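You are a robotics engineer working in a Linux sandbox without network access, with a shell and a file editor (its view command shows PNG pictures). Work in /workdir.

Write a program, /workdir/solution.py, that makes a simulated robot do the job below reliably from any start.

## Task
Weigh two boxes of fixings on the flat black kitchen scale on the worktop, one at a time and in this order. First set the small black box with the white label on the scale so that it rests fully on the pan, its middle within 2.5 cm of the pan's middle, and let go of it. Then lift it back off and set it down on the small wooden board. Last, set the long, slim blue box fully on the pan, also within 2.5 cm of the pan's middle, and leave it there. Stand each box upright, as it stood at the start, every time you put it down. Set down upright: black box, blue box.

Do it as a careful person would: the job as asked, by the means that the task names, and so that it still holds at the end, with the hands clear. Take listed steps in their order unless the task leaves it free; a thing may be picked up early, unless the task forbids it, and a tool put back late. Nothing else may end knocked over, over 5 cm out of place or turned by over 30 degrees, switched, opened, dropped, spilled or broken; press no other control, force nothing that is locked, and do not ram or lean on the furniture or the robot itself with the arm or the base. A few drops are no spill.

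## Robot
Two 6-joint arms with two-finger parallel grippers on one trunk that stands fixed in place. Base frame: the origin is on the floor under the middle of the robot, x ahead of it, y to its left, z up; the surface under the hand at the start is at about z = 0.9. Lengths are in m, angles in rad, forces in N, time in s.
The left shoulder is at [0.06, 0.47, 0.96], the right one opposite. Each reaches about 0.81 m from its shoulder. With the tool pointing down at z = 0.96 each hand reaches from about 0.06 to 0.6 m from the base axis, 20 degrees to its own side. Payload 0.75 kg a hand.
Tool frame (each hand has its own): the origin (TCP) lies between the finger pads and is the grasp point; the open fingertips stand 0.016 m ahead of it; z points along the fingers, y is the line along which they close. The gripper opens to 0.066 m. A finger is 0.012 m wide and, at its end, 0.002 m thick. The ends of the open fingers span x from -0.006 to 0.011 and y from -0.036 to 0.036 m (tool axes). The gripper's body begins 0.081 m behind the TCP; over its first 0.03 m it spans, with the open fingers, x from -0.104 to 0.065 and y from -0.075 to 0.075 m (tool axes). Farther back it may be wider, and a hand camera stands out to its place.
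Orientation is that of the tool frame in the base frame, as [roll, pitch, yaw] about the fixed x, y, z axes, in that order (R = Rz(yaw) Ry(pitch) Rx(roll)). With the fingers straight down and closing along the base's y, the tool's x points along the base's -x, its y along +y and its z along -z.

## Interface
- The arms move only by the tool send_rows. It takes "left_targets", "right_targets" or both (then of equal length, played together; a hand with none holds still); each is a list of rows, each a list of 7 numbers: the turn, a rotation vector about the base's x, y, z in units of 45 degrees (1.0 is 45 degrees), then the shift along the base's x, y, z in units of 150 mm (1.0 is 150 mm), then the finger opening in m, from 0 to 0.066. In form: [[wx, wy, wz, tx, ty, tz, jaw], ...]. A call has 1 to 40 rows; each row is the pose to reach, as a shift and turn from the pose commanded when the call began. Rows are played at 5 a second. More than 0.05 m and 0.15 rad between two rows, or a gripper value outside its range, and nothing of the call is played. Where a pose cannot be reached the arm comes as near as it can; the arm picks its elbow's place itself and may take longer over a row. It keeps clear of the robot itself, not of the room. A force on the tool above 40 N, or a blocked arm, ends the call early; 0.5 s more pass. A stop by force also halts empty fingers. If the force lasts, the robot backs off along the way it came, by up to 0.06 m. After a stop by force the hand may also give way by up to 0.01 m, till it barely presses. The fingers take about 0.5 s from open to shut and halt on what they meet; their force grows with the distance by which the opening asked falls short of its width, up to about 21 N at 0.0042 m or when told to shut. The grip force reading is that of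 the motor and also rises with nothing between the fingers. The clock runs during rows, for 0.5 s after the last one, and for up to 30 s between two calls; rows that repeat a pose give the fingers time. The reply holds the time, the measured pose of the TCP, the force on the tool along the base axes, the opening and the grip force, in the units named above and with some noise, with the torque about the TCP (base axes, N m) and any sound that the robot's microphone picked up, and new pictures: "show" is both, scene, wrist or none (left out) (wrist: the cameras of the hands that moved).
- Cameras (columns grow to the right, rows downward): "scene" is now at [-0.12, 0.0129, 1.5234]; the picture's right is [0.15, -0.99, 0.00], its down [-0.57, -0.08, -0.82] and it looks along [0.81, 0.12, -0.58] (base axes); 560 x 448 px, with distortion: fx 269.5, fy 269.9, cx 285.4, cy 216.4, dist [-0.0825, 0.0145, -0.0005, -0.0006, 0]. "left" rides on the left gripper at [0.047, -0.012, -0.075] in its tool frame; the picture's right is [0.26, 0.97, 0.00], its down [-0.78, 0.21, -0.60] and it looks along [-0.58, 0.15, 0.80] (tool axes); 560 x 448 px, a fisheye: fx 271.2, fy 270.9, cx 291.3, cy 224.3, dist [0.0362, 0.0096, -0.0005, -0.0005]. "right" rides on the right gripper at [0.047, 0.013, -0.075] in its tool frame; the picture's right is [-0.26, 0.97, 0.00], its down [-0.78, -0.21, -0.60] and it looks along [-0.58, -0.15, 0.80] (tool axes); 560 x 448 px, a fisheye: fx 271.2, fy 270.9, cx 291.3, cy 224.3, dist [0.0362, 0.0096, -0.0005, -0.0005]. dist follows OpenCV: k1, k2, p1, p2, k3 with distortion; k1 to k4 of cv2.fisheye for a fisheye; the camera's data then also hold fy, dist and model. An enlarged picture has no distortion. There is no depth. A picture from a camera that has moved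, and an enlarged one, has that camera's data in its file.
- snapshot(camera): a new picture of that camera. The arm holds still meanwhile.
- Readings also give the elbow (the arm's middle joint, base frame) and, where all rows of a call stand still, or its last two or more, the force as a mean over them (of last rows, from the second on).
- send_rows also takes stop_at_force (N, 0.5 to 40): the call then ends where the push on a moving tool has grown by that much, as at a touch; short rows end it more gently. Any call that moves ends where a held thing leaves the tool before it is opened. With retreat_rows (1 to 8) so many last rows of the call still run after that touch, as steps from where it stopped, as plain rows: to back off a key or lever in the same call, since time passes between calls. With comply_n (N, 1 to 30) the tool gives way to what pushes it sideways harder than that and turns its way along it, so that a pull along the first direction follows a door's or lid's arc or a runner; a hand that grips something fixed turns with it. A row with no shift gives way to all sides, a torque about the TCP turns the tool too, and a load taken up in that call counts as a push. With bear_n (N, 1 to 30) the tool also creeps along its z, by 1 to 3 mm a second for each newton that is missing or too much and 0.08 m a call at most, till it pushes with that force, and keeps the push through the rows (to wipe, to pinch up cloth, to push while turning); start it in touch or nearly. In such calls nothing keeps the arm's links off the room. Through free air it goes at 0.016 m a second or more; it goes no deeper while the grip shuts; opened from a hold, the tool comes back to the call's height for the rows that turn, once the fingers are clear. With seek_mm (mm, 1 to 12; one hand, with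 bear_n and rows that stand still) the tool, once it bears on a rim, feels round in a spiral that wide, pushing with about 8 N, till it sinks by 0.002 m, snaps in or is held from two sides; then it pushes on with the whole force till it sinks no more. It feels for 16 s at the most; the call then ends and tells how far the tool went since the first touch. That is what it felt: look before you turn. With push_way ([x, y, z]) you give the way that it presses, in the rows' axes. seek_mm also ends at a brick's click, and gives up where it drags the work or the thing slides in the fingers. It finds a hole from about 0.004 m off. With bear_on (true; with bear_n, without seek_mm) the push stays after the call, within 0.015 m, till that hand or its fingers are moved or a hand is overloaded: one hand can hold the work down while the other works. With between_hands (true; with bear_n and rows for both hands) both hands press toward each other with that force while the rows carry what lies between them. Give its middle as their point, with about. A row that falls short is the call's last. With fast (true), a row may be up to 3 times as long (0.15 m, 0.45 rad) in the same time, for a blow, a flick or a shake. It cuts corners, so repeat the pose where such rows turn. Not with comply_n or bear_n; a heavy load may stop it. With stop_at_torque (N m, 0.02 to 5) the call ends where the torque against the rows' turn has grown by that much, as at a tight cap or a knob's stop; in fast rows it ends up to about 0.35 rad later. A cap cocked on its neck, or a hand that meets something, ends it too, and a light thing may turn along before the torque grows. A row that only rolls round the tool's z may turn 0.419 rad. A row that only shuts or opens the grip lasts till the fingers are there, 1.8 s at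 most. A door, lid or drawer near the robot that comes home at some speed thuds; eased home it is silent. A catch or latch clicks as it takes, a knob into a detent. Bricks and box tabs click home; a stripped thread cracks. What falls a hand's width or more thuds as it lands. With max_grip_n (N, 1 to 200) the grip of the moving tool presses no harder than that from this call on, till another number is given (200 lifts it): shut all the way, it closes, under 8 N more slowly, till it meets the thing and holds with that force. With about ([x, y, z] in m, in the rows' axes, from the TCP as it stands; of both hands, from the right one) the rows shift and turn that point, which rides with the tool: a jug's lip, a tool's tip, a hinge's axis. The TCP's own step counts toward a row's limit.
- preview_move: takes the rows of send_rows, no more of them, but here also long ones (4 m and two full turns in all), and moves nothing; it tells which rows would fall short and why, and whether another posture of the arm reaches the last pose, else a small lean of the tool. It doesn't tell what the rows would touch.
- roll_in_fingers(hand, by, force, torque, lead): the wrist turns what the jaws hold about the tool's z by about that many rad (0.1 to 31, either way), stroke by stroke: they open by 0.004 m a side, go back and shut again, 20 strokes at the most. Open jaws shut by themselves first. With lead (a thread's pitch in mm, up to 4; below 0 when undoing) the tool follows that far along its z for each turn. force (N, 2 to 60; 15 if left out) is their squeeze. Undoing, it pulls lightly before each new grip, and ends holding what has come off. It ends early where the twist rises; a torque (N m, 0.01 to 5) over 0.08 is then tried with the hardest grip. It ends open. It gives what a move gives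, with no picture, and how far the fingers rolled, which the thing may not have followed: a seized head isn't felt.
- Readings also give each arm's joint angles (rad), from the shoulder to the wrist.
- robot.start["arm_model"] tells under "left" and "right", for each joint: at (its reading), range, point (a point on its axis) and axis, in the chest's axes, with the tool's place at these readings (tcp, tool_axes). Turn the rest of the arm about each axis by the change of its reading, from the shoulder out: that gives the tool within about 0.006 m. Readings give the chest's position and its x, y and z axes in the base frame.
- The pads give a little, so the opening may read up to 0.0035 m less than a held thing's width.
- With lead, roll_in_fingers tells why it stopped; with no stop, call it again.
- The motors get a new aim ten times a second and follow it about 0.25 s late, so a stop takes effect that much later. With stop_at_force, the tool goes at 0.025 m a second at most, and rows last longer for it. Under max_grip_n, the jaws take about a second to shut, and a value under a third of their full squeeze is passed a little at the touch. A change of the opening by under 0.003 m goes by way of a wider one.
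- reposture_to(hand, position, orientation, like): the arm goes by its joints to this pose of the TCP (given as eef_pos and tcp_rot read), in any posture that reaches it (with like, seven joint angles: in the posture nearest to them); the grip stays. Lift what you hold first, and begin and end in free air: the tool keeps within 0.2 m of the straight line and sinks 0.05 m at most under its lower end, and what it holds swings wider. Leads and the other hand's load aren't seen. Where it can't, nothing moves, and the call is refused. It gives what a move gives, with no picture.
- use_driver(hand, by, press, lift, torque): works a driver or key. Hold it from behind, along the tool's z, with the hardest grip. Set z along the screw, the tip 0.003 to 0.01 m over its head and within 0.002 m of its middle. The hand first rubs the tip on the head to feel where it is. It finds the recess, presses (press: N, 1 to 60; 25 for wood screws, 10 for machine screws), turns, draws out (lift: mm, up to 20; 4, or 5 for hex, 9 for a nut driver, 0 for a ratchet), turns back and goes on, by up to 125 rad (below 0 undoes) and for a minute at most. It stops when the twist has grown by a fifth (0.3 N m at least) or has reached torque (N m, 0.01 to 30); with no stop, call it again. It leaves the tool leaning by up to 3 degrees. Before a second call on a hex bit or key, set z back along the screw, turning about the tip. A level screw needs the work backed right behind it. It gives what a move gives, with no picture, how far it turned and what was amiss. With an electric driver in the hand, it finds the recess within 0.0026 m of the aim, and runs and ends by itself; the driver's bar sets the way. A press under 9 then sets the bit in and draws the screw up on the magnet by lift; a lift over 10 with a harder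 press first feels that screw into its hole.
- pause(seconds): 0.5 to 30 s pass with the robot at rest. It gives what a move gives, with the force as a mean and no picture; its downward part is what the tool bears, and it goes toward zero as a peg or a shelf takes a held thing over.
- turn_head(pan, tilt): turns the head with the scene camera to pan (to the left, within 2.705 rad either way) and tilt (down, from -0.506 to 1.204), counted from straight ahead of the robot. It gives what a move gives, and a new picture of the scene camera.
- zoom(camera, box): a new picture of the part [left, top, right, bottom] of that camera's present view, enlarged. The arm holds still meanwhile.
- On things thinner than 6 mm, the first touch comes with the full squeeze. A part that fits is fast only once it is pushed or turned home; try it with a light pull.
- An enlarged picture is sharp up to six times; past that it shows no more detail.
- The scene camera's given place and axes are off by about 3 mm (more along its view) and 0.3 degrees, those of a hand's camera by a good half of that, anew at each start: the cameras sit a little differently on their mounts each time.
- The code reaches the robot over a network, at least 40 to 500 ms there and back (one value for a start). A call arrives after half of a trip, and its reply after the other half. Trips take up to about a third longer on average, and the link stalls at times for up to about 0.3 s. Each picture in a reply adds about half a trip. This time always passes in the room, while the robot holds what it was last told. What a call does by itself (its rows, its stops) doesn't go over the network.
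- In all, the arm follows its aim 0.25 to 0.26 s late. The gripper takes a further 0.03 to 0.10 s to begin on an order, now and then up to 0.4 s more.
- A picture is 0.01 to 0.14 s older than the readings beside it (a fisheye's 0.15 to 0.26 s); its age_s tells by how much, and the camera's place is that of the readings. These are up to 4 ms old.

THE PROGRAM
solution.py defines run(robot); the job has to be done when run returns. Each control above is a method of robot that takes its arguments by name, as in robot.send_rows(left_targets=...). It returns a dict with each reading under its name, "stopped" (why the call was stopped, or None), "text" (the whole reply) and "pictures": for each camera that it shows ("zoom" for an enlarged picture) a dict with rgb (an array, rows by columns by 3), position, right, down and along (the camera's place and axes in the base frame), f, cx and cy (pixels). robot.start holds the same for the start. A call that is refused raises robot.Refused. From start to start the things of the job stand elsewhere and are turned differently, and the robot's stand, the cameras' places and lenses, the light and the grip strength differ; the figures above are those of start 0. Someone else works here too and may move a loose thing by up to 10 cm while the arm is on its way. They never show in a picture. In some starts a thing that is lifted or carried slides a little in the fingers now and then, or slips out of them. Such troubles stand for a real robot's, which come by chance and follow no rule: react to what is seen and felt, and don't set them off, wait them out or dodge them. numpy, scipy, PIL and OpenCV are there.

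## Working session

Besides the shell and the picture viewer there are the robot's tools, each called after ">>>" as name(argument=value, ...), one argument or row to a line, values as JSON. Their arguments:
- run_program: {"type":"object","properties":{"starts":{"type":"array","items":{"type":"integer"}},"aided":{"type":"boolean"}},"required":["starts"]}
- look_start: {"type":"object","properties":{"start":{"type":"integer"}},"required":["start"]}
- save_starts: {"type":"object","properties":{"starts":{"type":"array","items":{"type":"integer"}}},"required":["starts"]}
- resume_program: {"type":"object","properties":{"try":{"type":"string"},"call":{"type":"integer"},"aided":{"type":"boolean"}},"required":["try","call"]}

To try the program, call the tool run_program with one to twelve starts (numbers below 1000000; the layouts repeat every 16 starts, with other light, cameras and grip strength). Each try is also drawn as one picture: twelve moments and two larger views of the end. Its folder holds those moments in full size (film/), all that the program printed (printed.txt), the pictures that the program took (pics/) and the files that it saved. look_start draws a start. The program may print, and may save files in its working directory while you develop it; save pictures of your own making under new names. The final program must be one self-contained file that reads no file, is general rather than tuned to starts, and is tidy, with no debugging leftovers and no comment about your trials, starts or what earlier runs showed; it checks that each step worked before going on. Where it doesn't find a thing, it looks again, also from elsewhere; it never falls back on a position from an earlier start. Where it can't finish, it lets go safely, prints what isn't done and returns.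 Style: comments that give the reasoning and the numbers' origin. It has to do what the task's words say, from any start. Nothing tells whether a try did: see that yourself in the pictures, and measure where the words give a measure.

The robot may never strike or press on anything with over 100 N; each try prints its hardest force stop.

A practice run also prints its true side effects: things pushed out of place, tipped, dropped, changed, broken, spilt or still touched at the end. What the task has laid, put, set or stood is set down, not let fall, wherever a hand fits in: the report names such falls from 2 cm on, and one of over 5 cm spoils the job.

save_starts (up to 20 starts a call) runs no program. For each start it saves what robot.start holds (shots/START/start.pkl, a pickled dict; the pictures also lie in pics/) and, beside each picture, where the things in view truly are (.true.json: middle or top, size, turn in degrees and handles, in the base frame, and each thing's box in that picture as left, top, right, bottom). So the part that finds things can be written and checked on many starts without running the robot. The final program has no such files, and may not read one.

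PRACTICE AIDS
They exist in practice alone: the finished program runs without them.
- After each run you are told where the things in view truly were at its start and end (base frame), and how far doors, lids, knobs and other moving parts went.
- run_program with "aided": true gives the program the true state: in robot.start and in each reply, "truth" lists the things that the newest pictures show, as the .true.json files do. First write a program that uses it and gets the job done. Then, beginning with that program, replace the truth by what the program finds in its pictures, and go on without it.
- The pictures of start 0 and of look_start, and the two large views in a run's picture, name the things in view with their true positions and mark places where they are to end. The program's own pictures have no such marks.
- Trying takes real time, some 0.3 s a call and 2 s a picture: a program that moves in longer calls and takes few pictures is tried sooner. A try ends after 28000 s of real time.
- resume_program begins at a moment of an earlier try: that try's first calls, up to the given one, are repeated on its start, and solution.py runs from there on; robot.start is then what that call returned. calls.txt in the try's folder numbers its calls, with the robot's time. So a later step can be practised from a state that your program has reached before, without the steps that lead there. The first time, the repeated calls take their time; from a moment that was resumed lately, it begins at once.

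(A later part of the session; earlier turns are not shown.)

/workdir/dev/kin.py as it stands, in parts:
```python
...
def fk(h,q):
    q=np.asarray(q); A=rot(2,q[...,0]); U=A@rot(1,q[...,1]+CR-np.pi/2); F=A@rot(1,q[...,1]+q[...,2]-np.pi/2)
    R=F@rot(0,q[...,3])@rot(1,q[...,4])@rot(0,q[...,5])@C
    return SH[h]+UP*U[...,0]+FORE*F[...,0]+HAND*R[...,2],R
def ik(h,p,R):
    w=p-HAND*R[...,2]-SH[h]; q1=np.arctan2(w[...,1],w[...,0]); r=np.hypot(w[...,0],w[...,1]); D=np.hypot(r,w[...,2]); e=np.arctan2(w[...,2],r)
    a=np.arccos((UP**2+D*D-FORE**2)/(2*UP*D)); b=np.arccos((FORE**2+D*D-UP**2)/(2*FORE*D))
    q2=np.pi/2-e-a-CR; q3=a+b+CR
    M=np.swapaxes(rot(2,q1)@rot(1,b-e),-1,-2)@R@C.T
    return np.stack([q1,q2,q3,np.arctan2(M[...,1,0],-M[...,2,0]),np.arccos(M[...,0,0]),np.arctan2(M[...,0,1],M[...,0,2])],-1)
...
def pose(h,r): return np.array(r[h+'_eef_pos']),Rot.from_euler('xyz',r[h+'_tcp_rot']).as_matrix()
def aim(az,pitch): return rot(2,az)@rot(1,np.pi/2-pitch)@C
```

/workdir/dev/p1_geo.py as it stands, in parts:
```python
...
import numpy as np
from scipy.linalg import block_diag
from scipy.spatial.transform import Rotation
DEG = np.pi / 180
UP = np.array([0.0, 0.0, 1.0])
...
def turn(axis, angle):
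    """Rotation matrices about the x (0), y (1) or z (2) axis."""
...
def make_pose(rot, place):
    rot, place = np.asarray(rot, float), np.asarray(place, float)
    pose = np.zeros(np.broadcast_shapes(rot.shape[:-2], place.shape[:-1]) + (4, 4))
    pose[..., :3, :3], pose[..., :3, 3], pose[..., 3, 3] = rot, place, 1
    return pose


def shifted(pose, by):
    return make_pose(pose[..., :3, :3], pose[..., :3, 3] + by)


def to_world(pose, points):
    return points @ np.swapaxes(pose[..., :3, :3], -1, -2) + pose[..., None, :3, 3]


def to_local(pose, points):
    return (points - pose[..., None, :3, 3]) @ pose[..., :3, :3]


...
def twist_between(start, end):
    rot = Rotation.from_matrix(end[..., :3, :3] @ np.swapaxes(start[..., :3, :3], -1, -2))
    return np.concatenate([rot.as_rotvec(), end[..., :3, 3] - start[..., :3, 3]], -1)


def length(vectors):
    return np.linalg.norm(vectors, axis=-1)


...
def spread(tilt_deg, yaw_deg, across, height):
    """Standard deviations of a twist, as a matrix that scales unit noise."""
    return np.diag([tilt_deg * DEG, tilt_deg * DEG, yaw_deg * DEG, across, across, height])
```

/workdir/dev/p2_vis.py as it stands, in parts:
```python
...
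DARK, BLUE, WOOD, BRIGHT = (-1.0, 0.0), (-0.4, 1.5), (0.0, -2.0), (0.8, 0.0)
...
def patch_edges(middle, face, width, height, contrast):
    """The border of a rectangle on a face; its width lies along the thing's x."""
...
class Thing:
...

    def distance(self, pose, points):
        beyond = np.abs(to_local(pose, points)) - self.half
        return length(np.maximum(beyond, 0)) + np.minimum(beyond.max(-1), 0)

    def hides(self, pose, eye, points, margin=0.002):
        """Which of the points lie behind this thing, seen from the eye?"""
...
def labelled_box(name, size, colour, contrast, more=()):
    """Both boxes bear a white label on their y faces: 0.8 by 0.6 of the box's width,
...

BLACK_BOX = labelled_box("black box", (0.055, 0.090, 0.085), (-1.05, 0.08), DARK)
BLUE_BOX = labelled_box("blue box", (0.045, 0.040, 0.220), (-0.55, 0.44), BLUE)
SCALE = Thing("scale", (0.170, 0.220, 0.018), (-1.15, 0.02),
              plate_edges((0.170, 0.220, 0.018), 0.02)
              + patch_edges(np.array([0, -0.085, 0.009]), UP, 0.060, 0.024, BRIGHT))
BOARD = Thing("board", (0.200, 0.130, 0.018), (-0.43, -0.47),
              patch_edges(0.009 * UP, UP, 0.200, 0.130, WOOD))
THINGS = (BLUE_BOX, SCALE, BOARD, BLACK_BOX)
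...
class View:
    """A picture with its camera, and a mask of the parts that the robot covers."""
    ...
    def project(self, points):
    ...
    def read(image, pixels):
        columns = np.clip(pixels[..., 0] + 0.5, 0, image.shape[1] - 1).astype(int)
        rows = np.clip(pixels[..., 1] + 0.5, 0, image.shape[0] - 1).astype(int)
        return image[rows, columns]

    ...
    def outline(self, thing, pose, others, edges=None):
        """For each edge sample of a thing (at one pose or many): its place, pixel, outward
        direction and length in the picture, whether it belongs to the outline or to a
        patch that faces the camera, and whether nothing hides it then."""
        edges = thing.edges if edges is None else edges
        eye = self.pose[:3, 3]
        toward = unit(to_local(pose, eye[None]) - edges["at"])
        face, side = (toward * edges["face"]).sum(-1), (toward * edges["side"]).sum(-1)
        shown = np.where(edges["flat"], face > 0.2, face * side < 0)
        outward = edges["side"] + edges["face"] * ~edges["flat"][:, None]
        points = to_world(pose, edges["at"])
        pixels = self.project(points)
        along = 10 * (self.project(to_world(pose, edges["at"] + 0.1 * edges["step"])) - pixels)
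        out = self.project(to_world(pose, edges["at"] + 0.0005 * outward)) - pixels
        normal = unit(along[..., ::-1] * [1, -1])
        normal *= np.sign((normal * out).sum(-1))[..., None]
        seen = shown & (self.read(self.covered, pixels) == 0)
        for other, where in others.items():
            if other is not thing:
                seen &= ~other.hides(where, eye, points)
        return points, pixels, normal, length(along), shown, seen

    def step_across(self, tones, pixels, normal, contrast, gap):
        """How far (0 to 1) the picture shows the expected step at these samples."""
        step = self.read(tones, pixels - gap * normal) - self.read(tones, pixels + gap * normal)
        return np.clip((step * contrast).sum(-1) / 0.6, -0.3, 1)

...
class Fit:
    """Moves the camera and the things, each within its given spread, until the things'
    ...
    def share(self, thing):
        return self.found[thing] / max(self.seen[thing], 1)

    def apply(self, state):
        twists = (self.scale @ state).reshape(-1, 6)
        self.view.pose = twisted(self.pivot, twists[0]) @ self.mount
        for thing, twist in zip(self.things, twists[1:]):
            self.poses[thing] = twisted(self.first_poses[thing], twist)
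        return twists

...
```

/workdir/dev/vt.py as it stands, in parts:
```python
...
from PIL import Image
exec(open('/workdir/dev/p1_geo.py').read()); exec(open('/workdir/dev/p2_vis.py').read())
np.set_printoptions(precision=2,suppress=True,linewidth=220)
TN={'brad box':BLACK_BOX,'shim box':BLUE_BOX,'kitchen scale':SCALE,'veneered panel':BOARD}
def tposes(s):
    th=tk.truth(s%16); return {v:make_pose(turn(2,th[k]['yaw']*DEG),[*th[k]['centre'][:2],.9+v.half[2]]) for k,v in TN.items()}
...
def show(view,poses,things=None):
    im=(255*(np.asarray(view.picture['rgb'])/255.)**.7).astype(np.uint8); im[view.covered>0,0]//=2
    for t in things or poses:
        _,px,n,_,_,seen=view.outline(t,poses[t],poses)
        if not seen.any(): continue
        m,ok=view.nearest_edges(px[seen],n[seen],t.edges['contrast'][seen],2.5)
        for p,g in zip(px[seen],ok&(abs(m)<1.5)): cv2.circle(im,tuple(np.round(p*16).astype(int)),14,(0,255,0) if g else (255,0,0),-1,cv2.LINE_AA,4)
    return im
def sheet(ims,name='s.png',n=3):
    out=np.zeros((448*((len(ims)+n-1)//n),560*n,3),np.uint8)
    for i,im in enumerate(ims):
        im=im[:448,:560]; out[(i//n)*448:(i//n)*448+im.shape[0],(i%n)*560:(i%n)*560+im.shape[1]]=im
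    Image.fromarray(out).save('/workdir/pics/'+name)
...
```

```bash
cd /workdir; cat dev/kin.py > solution.py; cat >> solution.py <<'E'
def run(robot):
    s=robot.start
    log=[]
    rows={}; cmd={}
    for h,sg in (('left',1),('right',-1)):
        p=np.array(s[h+'_eef_pos']); sh=np.array([.06,.47*sg,0])
        d=(sh-p); d[2]=0; d/=np.linalg.norm(d)
        a=d*.06+[0,0,.04]
        b=np.array([.27,.43*sg,1.17])-p
        pts=[a*k/3 for k in (1,2,3)]+[a+(b-a)*k/12 for k in range(1,13)]
        rows[h+'_targets']=[[0,0,0,*(q/.15),.066] for q in pts]
        cmd[h]=(p+b,pose(h,s)[1])
    r=robot.send_rows(**rows)
    def go(h,q1,tag,jaw=.066,hold=1):
        p0,R0=cmd[h]; q0=ik(h,p0,R0)
        n=int(max(abs(q1-q0)*[1,1,1,.7,.8,.7])/.06)+1
        P,RR=fk(h,np.vstack([np.linspace(q0,q1,n+1)[1:]]+[q1]*hold))
        rows=[[*(Rot.from_matrix(b@R0.T).as_rotvec()/(np.pi/4)),*((a-p0)/.15),jaw] for a,b in zip(P,RR)]
        r=robot.send_rows(**{h+'_targets':rows}); cmd[h]=(P[-1],RR[-1])
        log.append((tag,h,q1.copy(),ik(h,*pose(h,r)),r['time'],r[h+'_ft_force']))
    for h,p,R in (('right',[.45,-.15,1.05],aim(.2,.6)),('left',[.45,.3,1.17],aim(-.9,.9))):
        q=ik(h,np.array(p),R); go(h,q,-1)
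        for k in range(3): go(h,q,-1)
        for d in [1]*8+[0]*2+[-1]*14+[0]*2+[1]*14+[0]*2:
            q=q+d*.004*np.array([1,-1,1,1,1,1]); go(h,q,0)
        P,R=fk(h,q)
        for d in [1]*10+[-1]*14:
            P=P+[0,0,d*.003]; go(h,ik(h,P,R),1)
        go(h,ik(h,np.array([.27,.43*np.sign(p[1]),1.17]),aim(0,0)),-1)
    pickle.dump(log,open('log.pkl','wb'))
E
```

```text
(no output)
```

>>> run_program(
  starts=[0,9],
  aided=true,
)

```text
start 0: the program ran to its end; ended at 149 s after 143 calls; force stops 0; side effects: none; picture: runs/006_start0/film.png
truly, at the start (base frame, m): brad box middle [0.358, 0.021, 0.942], turned -90.0 degrees; kitchen scale pan top [0.498, -0.23, 0.918], turned -90.0 degrees; veneered panel middle [0.615, -0.01, 0.909], turned -10.0 degrees; shim box middle [0.403, 0.157, 1.01], turned 154.0 degrees; kitchen scale tare button middle [0.394, -0.285, 0.919], slid to -0.0 (shut 0.0, open 0.002); kitchen scale middle [0.48, -0.23, 0.909], turned -90.0 degrees; dishwasher start button middle [0.293, -0.258, 0.78], slid to -0.0 (shut 0.0, open 0.004)
truly, at the end (base frame, m): brad box middle [0.358, 0.021, 0.942], turned -90.0 degrees; kitchen scale pan top [0.498, -0.23, 0.918], turned -90.0 degrees; veneered panel middle [0.615, -0.01, 0.909], turned -10.0 degrees; shim box middle [0.403, 0.157, 1.01], turned 154.0 degrees; kitchen scale tare button middle [0.394, -0.285, 0.919], slid to -0.0 (shut 0.0, open 0.002); kitchen scale middle [0.48, -0.23, 0.909], turned -90.0 degrees; dishwasher start button middle [0.293, -0.258, 0.78], slid to -0.0 (shut 0.0, open 0.004); screw clamp middle [0.599, 0.592, 1.476], turned -90.0 degrees; screw clamp middle [0.599, 0.238, 1.471], turned -90.0 degrees
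truly, parts that move: kitchen scale tare button slides from 0 (shut) to 2 (open) mm: -0 at the start, -0 to -0 on the way, -0 at the end; dishwasher start button slides from 0 (shut) to 4 (open) mm: -0 at the start, -0 to -0 on the way, -0 at the end; clamp arm slides from -31 (shut) to 55 (open) mm: 0 at the start, 0 to 0 on the way, 0 at the end; clamp handle turns from -2160 (shut) to 1440 (open) degrees: 21.6 at the start, 21.6 to 21.6 on the way, 21.6 at the end; clamp arm slides from -31 (shut) to 65 (open) mm: 0 at the start, 0 to 0 on the way, 0 at the end

start 9: the program ran to its end; ended at 159 s after 143 calls; force stops 0; side effects: none; picture: runs/006_start9/film.png
truly, at the start (base frame, m): brad box middle [0.336, -0.015, 0.942], turned -90.0 degrees; kitchen scale pan top [0.448, -0.246, 0.918], turned -90.0 degrees; veneered panel middle [0.614, 0.018, 0.909], turned -127.0 degrees; shim box middle [0.381, 0.165, 1.01], turned -81.0 degrees; kitchen scale tare button middle [0.344, -0.301, 0.919], slid to -0.0 (shut 0.0, open 0.002); kitchen scale middle [0.43, -0.246, 0.909], turned -90.0 degrees; dishwasher start button middle [0.293, -0.108, 0.78], slid to -0.0 (shut 0.0, open 0.004)
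truly, at the end (base frame, m): brad box middle [0.336, -0.015, 0.942], turned -90.0 degrees; kitchen scale pan top [0.448, -0.246, 0.918], turned -90.0 degrees; veneered panel middle [0.614, 0.018, 0.909], turned -127.0 degrees; shim box middle [0.381, 0.165, 1.01], turned -81.0 degrees; kitchen scale tare button middle [0.344, -0.301, 0.919], slid to -0.0 (shut 0.0, open 0.002); kitchen scale middle [0.43, -0.246, 0.909], turned -90.0 degrees; screw clamp middle [0.599, 0.388, 1.471], turned -90.0 degrees
truly, parts that move: kitchen scale tare button slides from 0 (shut) to 2 (open) mm: -0 at the start, -0 to -0 on the way, -0 at the end; dishwasher start button slides from 0 (shut) to 4 (open) mm: -0 at the start, -0 to -0 on the way, -0 at the end
```

```bash
cd /workdir/dev; python3 - <<'E'
from kin import *
np.set_printoptions(precision=1,suppress=True,linewidth=200)
la=pickle.load(open('../runs/006_start0/log.pkl','rb'));lb=pickle.load(open('../runs/006_start9/log.pkl','rb'))
n=len(la)//2
for i in range(n):
    t,h,c,m,ti,f=la[i]; _,h2,c2,m2,_,_=lb[i+n]
    print(t,round(c[0]*1000),(1000*(m-c)).round().astype(int),((fk(h,m)[0]-fk(h,c)[0])*1000),f,'|',(1000*(m2-c2)).round().astype(int),((fk(h2,m2)[0]-fk(h2,c2)[0])*1000))
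E
```

```text
-1 817 [ -3 -18  25  10  -6 -12] [-4.  -4.  -1.1] [-8.6, -10.2, -3.0] | [ 11   6 -27 -14  39   7] [-1.4  0.5  6.5]
-1 817 [ -2 -17  25   7  -7  -9] [-3.9 -3.8 -0.9] [-7.6, -9.8, -2.2] | [ 12   7 -27 -16  40   9] [-1.3  0.6  6.2]
-1 817 [ -2 -17  23   7  -6 -10] [-3.8 -3.6 -0.7] [-8.1, -9.0, -1.9] | [ 11   6 -26 -14  38   7] [-1.2  0.6  6.1]
-1 817 [ -2 -16  22   7  -5 -10] [-3.7 -3.5 -0.5] [-6.6, -8.7, -1.9] | [ 12   8 -29 -14  41   7] [-1.1  0.7  5.9]
0 821 [ -6 -12  18  10 -10 -14] [-1.4 -3.1 -0.8] [-5.4, -6.1, -3.3] | [ 14  11 -22 -21  33  10] [0.4 0.9 3.6]
0 825 [ -6  -9  15   7 -16 -16] [-0.2 -1.7 -0.6] [2.2, 1.5, 1.7] | [ 17  16 -26 -23  37  13] [1.6 1.5 3.1]
0 829 [-2 -4 11  3 -7 -6] [-0.6 -1.3 -1.6] [-0.6, -1.3, -1.4] | [ 19  18 -25 -25  39   9] [1.8 1.8 2. ]
0 833 [ -3   0   9   3 -10  -7] [ 0.5 -0.8 -2.5] [6.3, 6.4, 5.0] | [ 16  22 -22 -19  36   9] [ 2.5  1.4 -1.1]
0 837 [ -3   3  11   5 -13  -8] [ 0.4 -0.1 -4.9] [7.3, 7.2, 2.9] | [ 17  27 -24 -23  36   9] [ 3.6  1.  -1.9]
0 841 [ -3   8  14   3 -15  -7] [ 0.4  0.  -8.1] [9.6, 8.1, 0.6] | [ 14  30 -25 -22  34   5] [ 4.3  0.  -2.8]
0 845 [ -2  11  11   2 -13 -11] [ 0.5  0.6 -8.8] [11.5, 10.8, 2.8] | [ 14  29 -27 -16  38   2] [ 3.9  0.8 -2.6]
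0 849 [ -1  15  10   1 -11  -3] [  1.    0.8 -10.1] [10.6, 10.8, 1.5] | [ 17  31 -26 -17  38   5] [ 4.4  1.6 -3.3]
0 849 [ -1  14  11   0 -12  -3] [  0.8   0.7 -10.2] [10.9, 10.0, 2.3] | [ 18  31 -26 -19  40   7] [ 4.2  1.7 -3.5]
0 849 [ -1  14  11   1 -11  -3] [  0.6   0.6 -10.3] [9.8, 10.6, 1.5] | [ 18  31 -25 -19  40   8] [ 4.1  1.8 -3.6]
0 845 [ 0 10 15  9 -7 -5] [ -1.9   0.2 -10.4] [4.8, 7.2, 1.0] | [ 20  26 -21 -12  40   8] [ 3.2  3.7 -4.2]
0 841 [-1  5 19 10 -8 -6] [ -2.6  -0.7 -10. ] [2.0, 3.9, -0.4] | [ 22  22 -17 -14  44   8] [ 1.3  4.  -4.6]
0 837 [-2  1 22 12 -3 -5] [-3.5 -2.4 -9.5] [-6.0, -5.2, -5.8] | [ 22  16 -11 -18  39  10] [ 0.5  3.8 -3.7]
0 833 [ -4  -3  20  13   0 -14] [-3.2 -3.2 -7. ] [-6.2, -7.5, -5.8] | [ 17  12  -9 -13  39   8] [-1.1  2.8 -3.4]
0 829 [  0  -7  21  10  -2 -10] [-4.2 -2.1 -5. ] [-8.6, -8.3, -4.4] | [ 20   9  -9 -18  41  13] [-1.6  3.5 -1.4]
0 825 [ -2 -11  23  11 -11  -8] [-3.4 -2.1 -3.5] [-4.1, -3.6, -1.5] | [ 21   5  -9 -22  41  15] [-2.2  3.5  0.3]
0 821 [ -1 -15  26  11  -7  -3] [-4.7 -2.9 -2.6] [-9.2, -9.3, -4.8] | [ 18   2 -12 -16  43  13] [-3.4  3.1  1.5]
0 817 [ -4 -19  25  15  -8 -13] [-4.3 -3.5 -0.8] [-11.8, -10.6, -4.7] | [ 22   4 -10 -22  43  18] [-2.8  3.7  0.9]
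0 813 [ -2 -17  22  15  -6 -11] [-4.6 -2.4 -0.7] [-11.8, -11.1, -4.3] | [ 22   2 -10 -20  38  14] [-2.1  4.3  1.7]
0 809 [ -2 -15  22  14  -7  -5] [-4.3 -2.3 -1.5] [-11.6, -11.1, -3.9] | [ 18   2 -11 -15  42   8] [-2.9  3.5  1.4]
0 805 [  1 -13  19   7  -3  -2] [-4.2 -1.9 -1.1] [-10.7, -11.3, -6.1] | [ 20   6 -14 -17  44  10] [-2.1  3.4  1.2]
0 801 [ -2 -12  18  12 -10 -10] [-3.  -1.4 -1.1] [-6.1, -3.8, 0.2] | [ 16   6 -15 -14  44   8] [-2.5  2.6  1.2]
0 797 [ -4 -15  23  17  -8 -13] [-3.9 -2.7 -1.8] [-11.6, -9.7, -4.8] | [ 20   7 -17 -19  47  12] [-2.2  3.2  1.8]
0 793 [  0 -13  19   8  -4  -6] [-3.8 -2.  -0.9] [-11.0, -12.2, -5.4] | [ 21   7 -18 -23  48  13] [-2.   3.1  2.2]
0 793 [ -1 -14  20   8  -8  -7] [-3.6 -1.9 -0.7] [-11.0, -10.9, -5.6] | [ 21   8 -19 -22  48  13] [-1.8  3.1  2.4]
0 793 [ -1 -14  19   8  -7  -7] [-3.5 -1.9 -0.5] [-10.1, -9.9, -5.1] | [ 21   8 -18 -24  47  14] [-1.7  3.   2.6]
0 797 [-4 -9 14  5 -8 -9] [-1.  -2.4 -0.5] [-1.8, -3.5, -1.7] | [ 18  12 -24 -26  44  11] [-0.5  1.2  3.2]
0 801 [ -6  -5  11   8 -13 -13] [ 0.4 -1.6 -1.5] [4.8, 5.9, 5.6] | [ 16  16 -26 -28  38  14] [1.2 0.4 3.2]
0 805 [ -7   0   9   9 -15 -14] [ 1.1 -0.6 -2.8] [6.2, 5.1, 4.5] | [ 15  20 -21 -24  34  16] [ 2.   0.3 -0.3]
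0 809 [ -6   4  14   7 -20 -14] [ 1.4 -0.4 -5.9] [10.1, 8.3, 3.8] | [ 12  25 -24 -19  37   7] [ 2.6 -0.2 -1.8]
0 813 [ -9   8   9  12 -14 -16] [ 2.1 -1.2 -7. ] [6.2, 5.2, 0.1] | [ 13  28 -24 -23  34  10] [ 3.7 -0.5 -2.2]
0 817 [ -8  12   6  10 -14 -18] [ 2.4  0.  -7.7] [10.2, 10.6, 2.2] | [ 16  32 -24 -22  38  13] [ 4.4  0.6 -4.4]
0 821 [ -4  16  10   3 -17 -10] [  2.1   1.  -10.4] [12.2, 11.3, 2.7] | [ 18  32 -25 -26  40  13] [ 4.4  0.9 -3.9]
0 825 [ -6  19   6   5 -11 -10] [  2.5   0.3 -11.4] [12.9, 12.9, 2.5] | [ 17  31 -25 -25  39  10] [ 4.2  0.5 -3.8]
0 829 [ -6  20   7  12  -5 -11] [  1.1  -0.  -13.1] [7.3, 6.3, -2.3] | [ 19  30 -22 -26  39  16] [ 3.7  1.1 -3.9]
0 833 [ -5  19   5  10  -8 -15] [  1.4   0.9 -11.1] [13.5, 13.0, 1.7] | [ 18  33 -25 -28  40  13] [ 4.4  0.3 -3.9]
0 837 [ -7  19   6   7 -13 -16] [  2.7   0.5 -10.8] [13.8, 13.4, 1.5] | [ 15  32 -24 -23  37  14] [ 4.3  0.2 -4.1]
0 841 [ -5  20   5   7  -5 -10] [  1.7   0.  -11.6] [7.7, 8.2, -1.5] | [ 17  34 -26 -29  36  17] [ 5.1  0.2 -3.6]
0 845 [-4 21  1  5 -5 -9] [  2.    1.  -10.6] [13.2, 12.6, 1.4] | [ 13  32 -28 -17  37  10] [ 4.5  0.1 -3.1]
0 849 [ -5  19   8   4 -12 -10] [  2.4   0.3 -11.4] [12.1, 11.8, 0.9] | [ 20  33 -26 -25  40  17] [ 4.9  1.8 -3.6]
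0 849 [ -6  18   8   6 -10 -12] [  2.1   0.1 -11.4] [10.7, 10.6, 0.5] | [ 20  33 -26 -24  40  15] [ 4.7  1.9 -3.7]
0 849 [ -6  18   8   6 -10 -12] [  2.    0.  -11.3] [8.8, 10.4, 1.2] | [ 20  32 -25 -24  40  15] [ 4.6  1.9 -3.8]
1 849 [ -5  16  19   4 -14  -5] [  0.8  -1.  -14.1] [6.0, 5.9, -3.6] | [ 19  30 -15 -25  39  17] [ 3.   1.6 -7.1]
1 849 [ -5  18  22   4 -13  -4] [  0.3  -1.5 -16.3] [-0.5, 0.0, -8.0] | [ 21  29 -12 -28  38  20] [ 2.8  1.9 -7.2]
1 849 [ -3  17  25   1 -13  -1] [ -0.2  -1.5 -16.8] [1.4, -0.3, -9.2] | [ 21  28 -11 -28  38  19] [ 2.5  1.8 -7.2]
1 849 [-3 17 21  2 -9 -2] [ -0.1  -1.3 -15.6] [-0.3, -0.4, -8.6] | [ 20  26 -15 -29  40  17] [ 2.1  1.6 -4.8]
1 849 [ -3  17  24   3 -11  -4] [ -0.3  -1.2 -16.4] [1.4, -0.7, -8.6] | [ 20  23 -16 -26  37  12] [ 2.3  2.  -3.6]
1 849 [ -3  17  27   3 -14  -3] [ -0.2  -1.2 -17.4] [0.5, -1.4, -8.7] | [ 20  22 -21 -20  42  10] [ 1.6  2.8 -2.2]
1 849 [ -3  17  22   4 -12  -5] [  0.2  -0.6 -15.6] [-1.5, -2.1, -9.7] | [ 20  21 -21 -20  42   9] [ 1.5  2.6 -2.1]
1 849 [ -3  16  26   2 -14  -2] [  0.2  -1.  -16.7] [-0.4, -1.4, -8.2] | [ 20  18 -17 -21  40  10] [ 0.9  2.9 -2.1]
1 849 [ -3  15  27   3 -16  -3] [ -0.1  -0.7 -16.7] [-0.1, -0.3, -8.6] | [ 18  17 -19 -19  37   9] [ 0.9  2.5 -0.9]
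1 849 [ -3  17  26   5 -15  -4] [  0.1  -0.5 -17. ] [-0.1, -0.6, -9.5] | [ 18  15 -23 -21  40   9] [0.3 2.2 1.5]
1 849 [-2 16 15  5 -6 -7] [  0.1  -0.3 -13.5] [6.3, 7.8, -0.4] | [ 19  18 -34 -20  46   7] [0.8 2.2 4.1]
1 849 [ -4  14   9   9  -7 -12] [  0.7   0.6 -10.3] [9.3, 9.0, 4.1] | [ 19  18 -35 -16  45   6] [1.4 2.7 4.1]
1 849 [ -3  13   8   9  -8 -12] [ 0.5  0.9 -9.4] [10.4, 12.3, 5.5] | [ 19  21 -34 -21  47  11] [1.4 2.1 3.1]
1 849 [ -4  13   6  10  -5 -14] [ 0.7  0.8 -8.7] [9.6, 11.5, 4.6] | [ 19  22 -33 -18  47   8] [1.7 2.2 1.8]
1 849 [-3 12  9  7 -5 -9] [ 0.4  0.1 -9.3] [12.0, 11.4, 5.8] | [ 18  24 -32 -18  45   9] [2.2 1.9 1.1]
1 849 [ -3  12   9   9  -7 -12] [ 0.1  0.6 -9.2] [9.8, 11.6, 6.0] | [ 19  25 -31 -20  48  11] [2.2 2.1 0.1]
1 849 [-3 10  9  7 -6 -8] [ 0.1  0.1 -8.2] [10.4, 10.5, 4.8] | [ 19  26 -33 -18  50   9] [2.3 2.1 0.2]
1 849 [ -3   9   9   8  -7 -11] [-0.1  0.3 -7.5] [8.6, 10.5, 4.6] | [ 18  27 -31 -16  47   7] [ 2.6  1.9 -1. ]
1 849 [-2  9  8  7 -4 -8] [-0.4 -0.1 -7.5] [10.7, 10.6, 5.2] | [ 18  28 -30 -15  47   6] [ 2.9  2.2 -1.9]
1 849 [-1  7 11  6 -2 -7] [-1.3 -0.6 -8. ] [10.9, 10.0, 4.4] | [ 19  29 -27 -16  46   8] [ 3.1  2.5 -2.8]
1 849 [ -1   5  13   8  -6 -10] [-1.6 -0.4 -7.3] [9.7, 10.6, 4.3] | [ 18  29 -30 -14  46   6] [ 3.   2.  -2.1]
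1 849 [ -2   4   9   9  -6 -12] [-0.9 -0.1 -5.7] [8.9, 9.6, 5.9] | [ 18  30 -29 -13  47   6] [ 3.1  2.3 -2.8]
1 849 [ -1   2   8   8  -5 -11] [-1.1  0.  -4.3] [7.0, 8.4, 5.1] | [ 18  29 -29 -15  48   8] [ 2.9  1.9 -2.3]
1 849 [-1  2  6  8 -2 -9] [-1.3 -0.2 -3.6] [6.9, 8.0, 5.1] | [ 19  31 -29 -16  50  10] [ 3.   2.  -2.9]
-1 188 [-18  19 -18  14   8  -9] [ 4.2 -0.6  0.8] [3.7, 1.9, -2.8] | [ 27  16 -12 -22   8  19] [ 3.1  1.4 -0.2]
```

```bash
cd /workdir/dev; python3 - <<'E'
s=open('p2_vis.py').read()
s=s.replace('''                seen &= ~other.hides(where, eye, points)
''','''                seen &= ~other.hides(where, eye, points)
                if length(other.colour - thing.colour) < 0.3:   # black on black has no outline
                    seen &= edges["flat"] | ~other.hides(where, eye, eye + 9 * (points - eye))
''')
s=s.replace('''BLACK_BOX = labelled_box("black box", (0.055, 0.090, 0.085), (-1.05, 0.08), DARK)''','''WHITE_LIP = patch_edges(np.array([0, -0.042, 0.0432]), UP, 0.055, 0.006, BRIGHT)
BLACK_BOX = labelled_box("black box", (0.055, 0.090, 0.085), (-1.05, 0.08), DARK, WHITE_LIP)''')
open('p2_vis.py','w').write(s)
E
cat > p3_find.py <<'E'
# ---------------------------------------------------------------------------
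# The worktop, and finding a thing anywhere on it
# ---------------------------------------------------------------------------

CELL = 0.01
GRID = np.stack(np.meshgrid(np.arange(0.15, 0.95, CELL), np.arange(-0.55, 0.551, CELL),
                            WORKTOP_Z, indexing="ij"), -1)[:, :, 0]


class Worktop:
    """Which cells of GRID are worktop, told by its even grey in a wide picture."""

    def __init__(self, view):
        pixels = view.project(GRID)
        colours = np.log(view.read(cv2.GaussianBlur(view.rgb, (0, 0), 1), pixels))
        self.eye = view.pose[:3, 3]
        self.unseen = view.read(view.covered, pixels) > 0
        ahead = (np.abs(GRID[..., :2] - [0.6, 0]) < [0.2, 0.4]).all(-1) & ~self.unseen
        off = colours - np.median(colours[ahead], 0)
        plain = (np.abs(off.mean(-1)) < 0.3) & (np.ptp(off, axis=-1) < 0.12)
        plain = ndimage.binary_opening(plain & ~self.unseen, np.ones((4, 4)))
        labels, _ = ndimage.label(plain)
        self.bare = labels == np.bincount(labels[plain], minlength=2).argmax()
        hull = cv2.convexHull(np.argwhere(self.bare)[:, ::-1].astype(np.int32))
        self.span = cv2.fillConvexPoly(np.zeros(plain.shape, np.uint8), hull, 1) > 0
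        self.margin = np.zeros(plain.shape)

    def complete(self, poses):
        """Cells under, close by (in shadow) or behind a thing are like the nearest seen one."""
        unknown = self.unseen.copy()
        for thing, pose in poses.items():
            unknown |= (thing.distance(pose, GRID) < 0.04) | thing.hides(pose, self.eye, GRID, 0.03)
        nearest = ndimage.distance_transform_edt(unknown & self.span & ~self.bare,
                                                 return_distances=False, return_indices=True)
        self.margin = CELL * ndimage.distance_transform_edt(np.pad(self.bare[tuple(nearest)], 1))[1:-1, 1:-1]

    def room(self, points):
        """How far the points are from the worktop's edges and from the sink."""
        return View.read(self.margin, ((points[..., :2] - GRID[0, 0, :2]) / CELL)[..., ::-1])


def rest_on_support(thing, pose, poses):
    """The pose, moved up or down onto what lies under its middle."""
    ground = np.full(pose.shape[:-2], WORKTOP_Z)
    for plate in (SCALE, BOARD):
        if plate in poses and thing not in (SCALE, BOARD):
            local = to_local(poses[plate], pose[..., None, :3, 3])[..., 0, :2]
            ground = np.where((np.abs(local) < plate.half[:2]).all(-1),
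                              WORKTOP_Z + 2 * plate.half[2], ground)
    return shifted(pose, (ground - thing.lowest(pose))[..., None] * UP)


def attitudes(fallen):
    """The ways in which a block may stand, or lie, at every 10 degrees."""
    sides = [np.eye(3)]
    if fallen:
        sides = [turn(axis, angle * DEG) for axis, angle in ((0, 90), (0, -90), (1, 90), (1, -90), (0, 180))]
    return [turn(2, yaw * DEG) @ side for side in sides for yaw in range(0, 360, 10)]


def search(view, thing, poses, worktop, grey, fallen=False):
    """The best fit of a thing that rests anywhere in view, or None. Every place that shows
    its colour is tried in every attitude; the best few by their edges are then refined."""
    gap = 0.008 * view.picture["f"]         # px; half a cell and half a step of turn
    tones = view.tones(gap / 2.5)
    alike = np.exp(-(((tones - grey - thing.colour) / [0.5, 0.22]) ** 2).sum(-1))
    nearby = cv2.blur(alike, (round(7 * gap),) * 2)
    edges = thing.edges[::len(thing.edges) // 70]
    tried, scores = [], []
    for attitude in attitudes(fallen):
        where = rest_on_support(thing, make_pose(attitude, GRID[worktop.span]), poses)
        middle = view.project(where[:, :3, 3])
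        inside = ((middle > 0) & (middle < view.covered.shape[::-1])).all(-1)
        where = where[inside & ((view.read(nearby, middle) > 0.15) | (view.read(view.covered, middle) > 0))]
        _, pixels, normal, size, shown, seen = view.outline(thing, where, poses, edges)
        step = view.step_across(tones, pixels, normal, edges["contrast"], gap)
        # The thing's own colour is inside its outline, and outside a bright mark.
        own_side = np.where(edges["contrast"][:, :1] > 0, gap, -gap)
        step = np.minimum(step, 2 * view.read(alike, pixels + own_side * normal))
        tried.append(where)
        scores.append(((step - 0.25) * size * seen).sum(-1) / np.sqrt((size * shown).sum(-1)))
    tried, scores = np.concatenate(tried), np.concatenate(scores)
    fits = []
    while len(fits) < 6 and len(scores):
        best = tried[scores.argmax()]
        fits.append(Fit(view, {**poses, thing: best}, {thing: spread(0, 6, 0.007, 0)}))
        apart = twist_between(best, tried)
        keep = (length(apart[:, :3]) > 25 * DEG) | (length(apart[:, 3:]) > 0.025)
        tried, scores = tried[keep], scores[keep]
    return max(fits, key=lambda fit: fit.merit(thing), default=None)


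E
python3 - <<'E'
s=open('p2_vis.py').read()
s=s.replace('''    def distance(self, pose, points):''','''    def lowest(self, pose):
        return to_world(pose, self.corners)[..., 2].min(-1)

    def distance(self, pose, points):''')
s=s.replace('''    def apply(self, state):''','''    def merit(self, thing):
        """For choosing among fits: matched edge counts for, missing edge against."""
        return self.score - (self.seen[thing] - self.found[thing])

    def apply(self, state):''')
open('p2_vis.py','w').write(s)
s=open('p1_geo.py').read()
s=s.replace("from scipy.linalg","from scipy import ndimage\nfrom scipy.linalg")
open('p1_geo.py','w').write(s)
E
cat > t9.py <<'E'
from vt import *
exec(open('p3_find.py').read())
ims=[]
for s in range(8):
    log=dict(pickle.load(open(f'../runs/005_start{s}/log.pkl','rb'))); P=tposes(s)
    v=View(log['wide']['pictures']['scene']); w=Worktop(v); grey=np.median(v.read(v.tones(1),v.project(GRID[w.bare])),0)
    poses={}
    for t in THINGS:
        t0=time.time(); f=search(v,t,poses,w,grey); poses[t]=f.poses[t]
        o=[s,t.name,(twist_between(P[t],poses[t])*U)[2:5],round(f.share(t),2),round(f.found[t]),round(time.time()-t0,1)]
        n=[k for k in TN if TN[k] is t][0]
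        if n in log:
            z=View(log[n]['pictures']['zoom']); f=Fit(z,poses,{t:spread(0,4,.004,0)}); poses[t]=f.poses[t]
            o+=[(twist_between(P[t],poses[t])*U)[2:5],round(f.share(t),2),round(f.found[t])]
            if s==6: ims.append(show(z,poses,[t]))
        print(*o)
    w.complete(poses)
    if s in(1,4,6,7,2):
        im=show(v,poses)
        for p,m,b in zip(v.project(GRID).reshape(-1,2),w.margin.ravel(),w.span.ravel()):
            if b: cv2.circle(im,tuple(p.round().astype(int)),0,(255,255,0) if m>.07 else (0,0,255) if m>0 else (255,0,0),-1)
        ims.append(im)
sheet(ims)
E
python3 t9.py
```

```text
0 blue box [-0.56  2.34  1.56] 0.97 210 0.8 [6.67 0.62 0.16] 0.76 785
0 scale [-0.18  0.62  0.9 ] 1.0 252 2.0 [-0.05 -0.62 -0.34] 0.8 954
0 board [-179.51    5.32    0.88] 0.99 145 1.2 [-179.87    2.33    0.48] 0.59 427
0 black box [-0.06  0.6   1.3 ] 0.94 213 4.0 [-0.07 -0.96  0.15] 0.81 911
1 blue box [-3.2   3.88  3.84] 1.0 224 0.8 [-0.02  1.86  3.25] 0.93 1015
1 scale [0.   5.86 3.62] 1.0 247 1.9
1 board [0.82 6.4  3.35] 1.0 113 1.3 [0.15 4.84 5.52] 0.87 479
1 black box [0.3  3.54 3.93] 0.98 220 2.8 [0.29 2.09 2.74] 0.89 987
2 blue box [-1.66  5.56  3.51] 0.86 180 0.7 [-0.92  3.41  1.59] 0.93 976
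2 scale [-0.16  1.52  1.16] 1.0 242 1.6
2 board [179.74   8.61   3.01] 0.82 122 1.3 [-179.81    6.33    0.97] 0.74 563
2 black box [-0.21  2.82  1.55] 0.91 189 2.3 [-0.16  1.09  0.2 ] 0.83 882
3 blue box [176.39   1.96   3.33] 0.93 210 0.7 [174.33  -0.82   1.91] 0.7 753
3 scale [0.07 1.67 5.03] 1.0 259 1.7 [-0.09 -0.18  3.34] 0.69 819
3 board [177.39   0.98   3.68] 0.89 109 1.3 [-179.91   -0.61    5.02] 0.61 352
3 black box [0.1  1.14 3.74] 0.88 194 2.5 [ 0.11 -0.26  2.73] 0.8 836
4 blue box [-0.51  1.75  0.61] 1.0 267 0.6 [-0.84  0.19 -0.05] 0.92 996
4 scale [-0.02  0.96  0.28] 0.93 295 1.6 [-0.05  1.21 -0.55] 0.82 1012
4 board [-179.53    6.35   -0.1 ] 0.99 158 1.4 [-179.85    4.13   -0.58] 0.89 590
4 black box [-0.25  1.5   0.44] 0.87 238 2.8 [-0.27  0.11  0.06] 0.96 1079
5 blue box [-1.39 -0.17  1.79] 0.95 177 0.9 [-0.29 -1.25  0.84] 0.87 752
5 scale [ 0.16 -2.05  0.31] 1.0 269 2.0
5 board [-179.43    3.28    1.72] 1.0 155 1.4 [-179.78    0.51   -0.04] 0.91 658
5 black box [-0.08 -1.62  0.78] 0.98 225 2.9 [ 0.01 -3.01 -0.16] 0.9 969
6 blue box [ 4.83 -8.55  0.96] 0.88 208 0.8 [  4.19 -12.52  -1.08] 0.74 728
6 scale [ 0.04 -7.28  4.91] 0.98 274 2.2
6 board [-1.27 -9.58  4.17] 0.87 113 0.9 [ -0.51 -12.58   3.76] 0.69 375
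6 black box [ 0.49 -7.86  2.91] 0.94 225 3.6 [ 0.55 -9.58  1.73] 0.94 944
7 blue box [-1.61  2.91  5.15] 0.99 261 0.6 [-1.6   1.24  3.89] 0.74 820
7 scale [-0.12 -0.18  7.69] 0.98 301 1.4 [-0.4  -0.82  5.86] 0.77 951
7 board [179.52   6.91   7.15] 0.99 179 1.0 [179.37   3.55   6.78] 0.58 448
7 black box [-0.28  1.97  6.47] 0.95 259 2.1 [-0.29  0.83  5.49] 0.83 968
```

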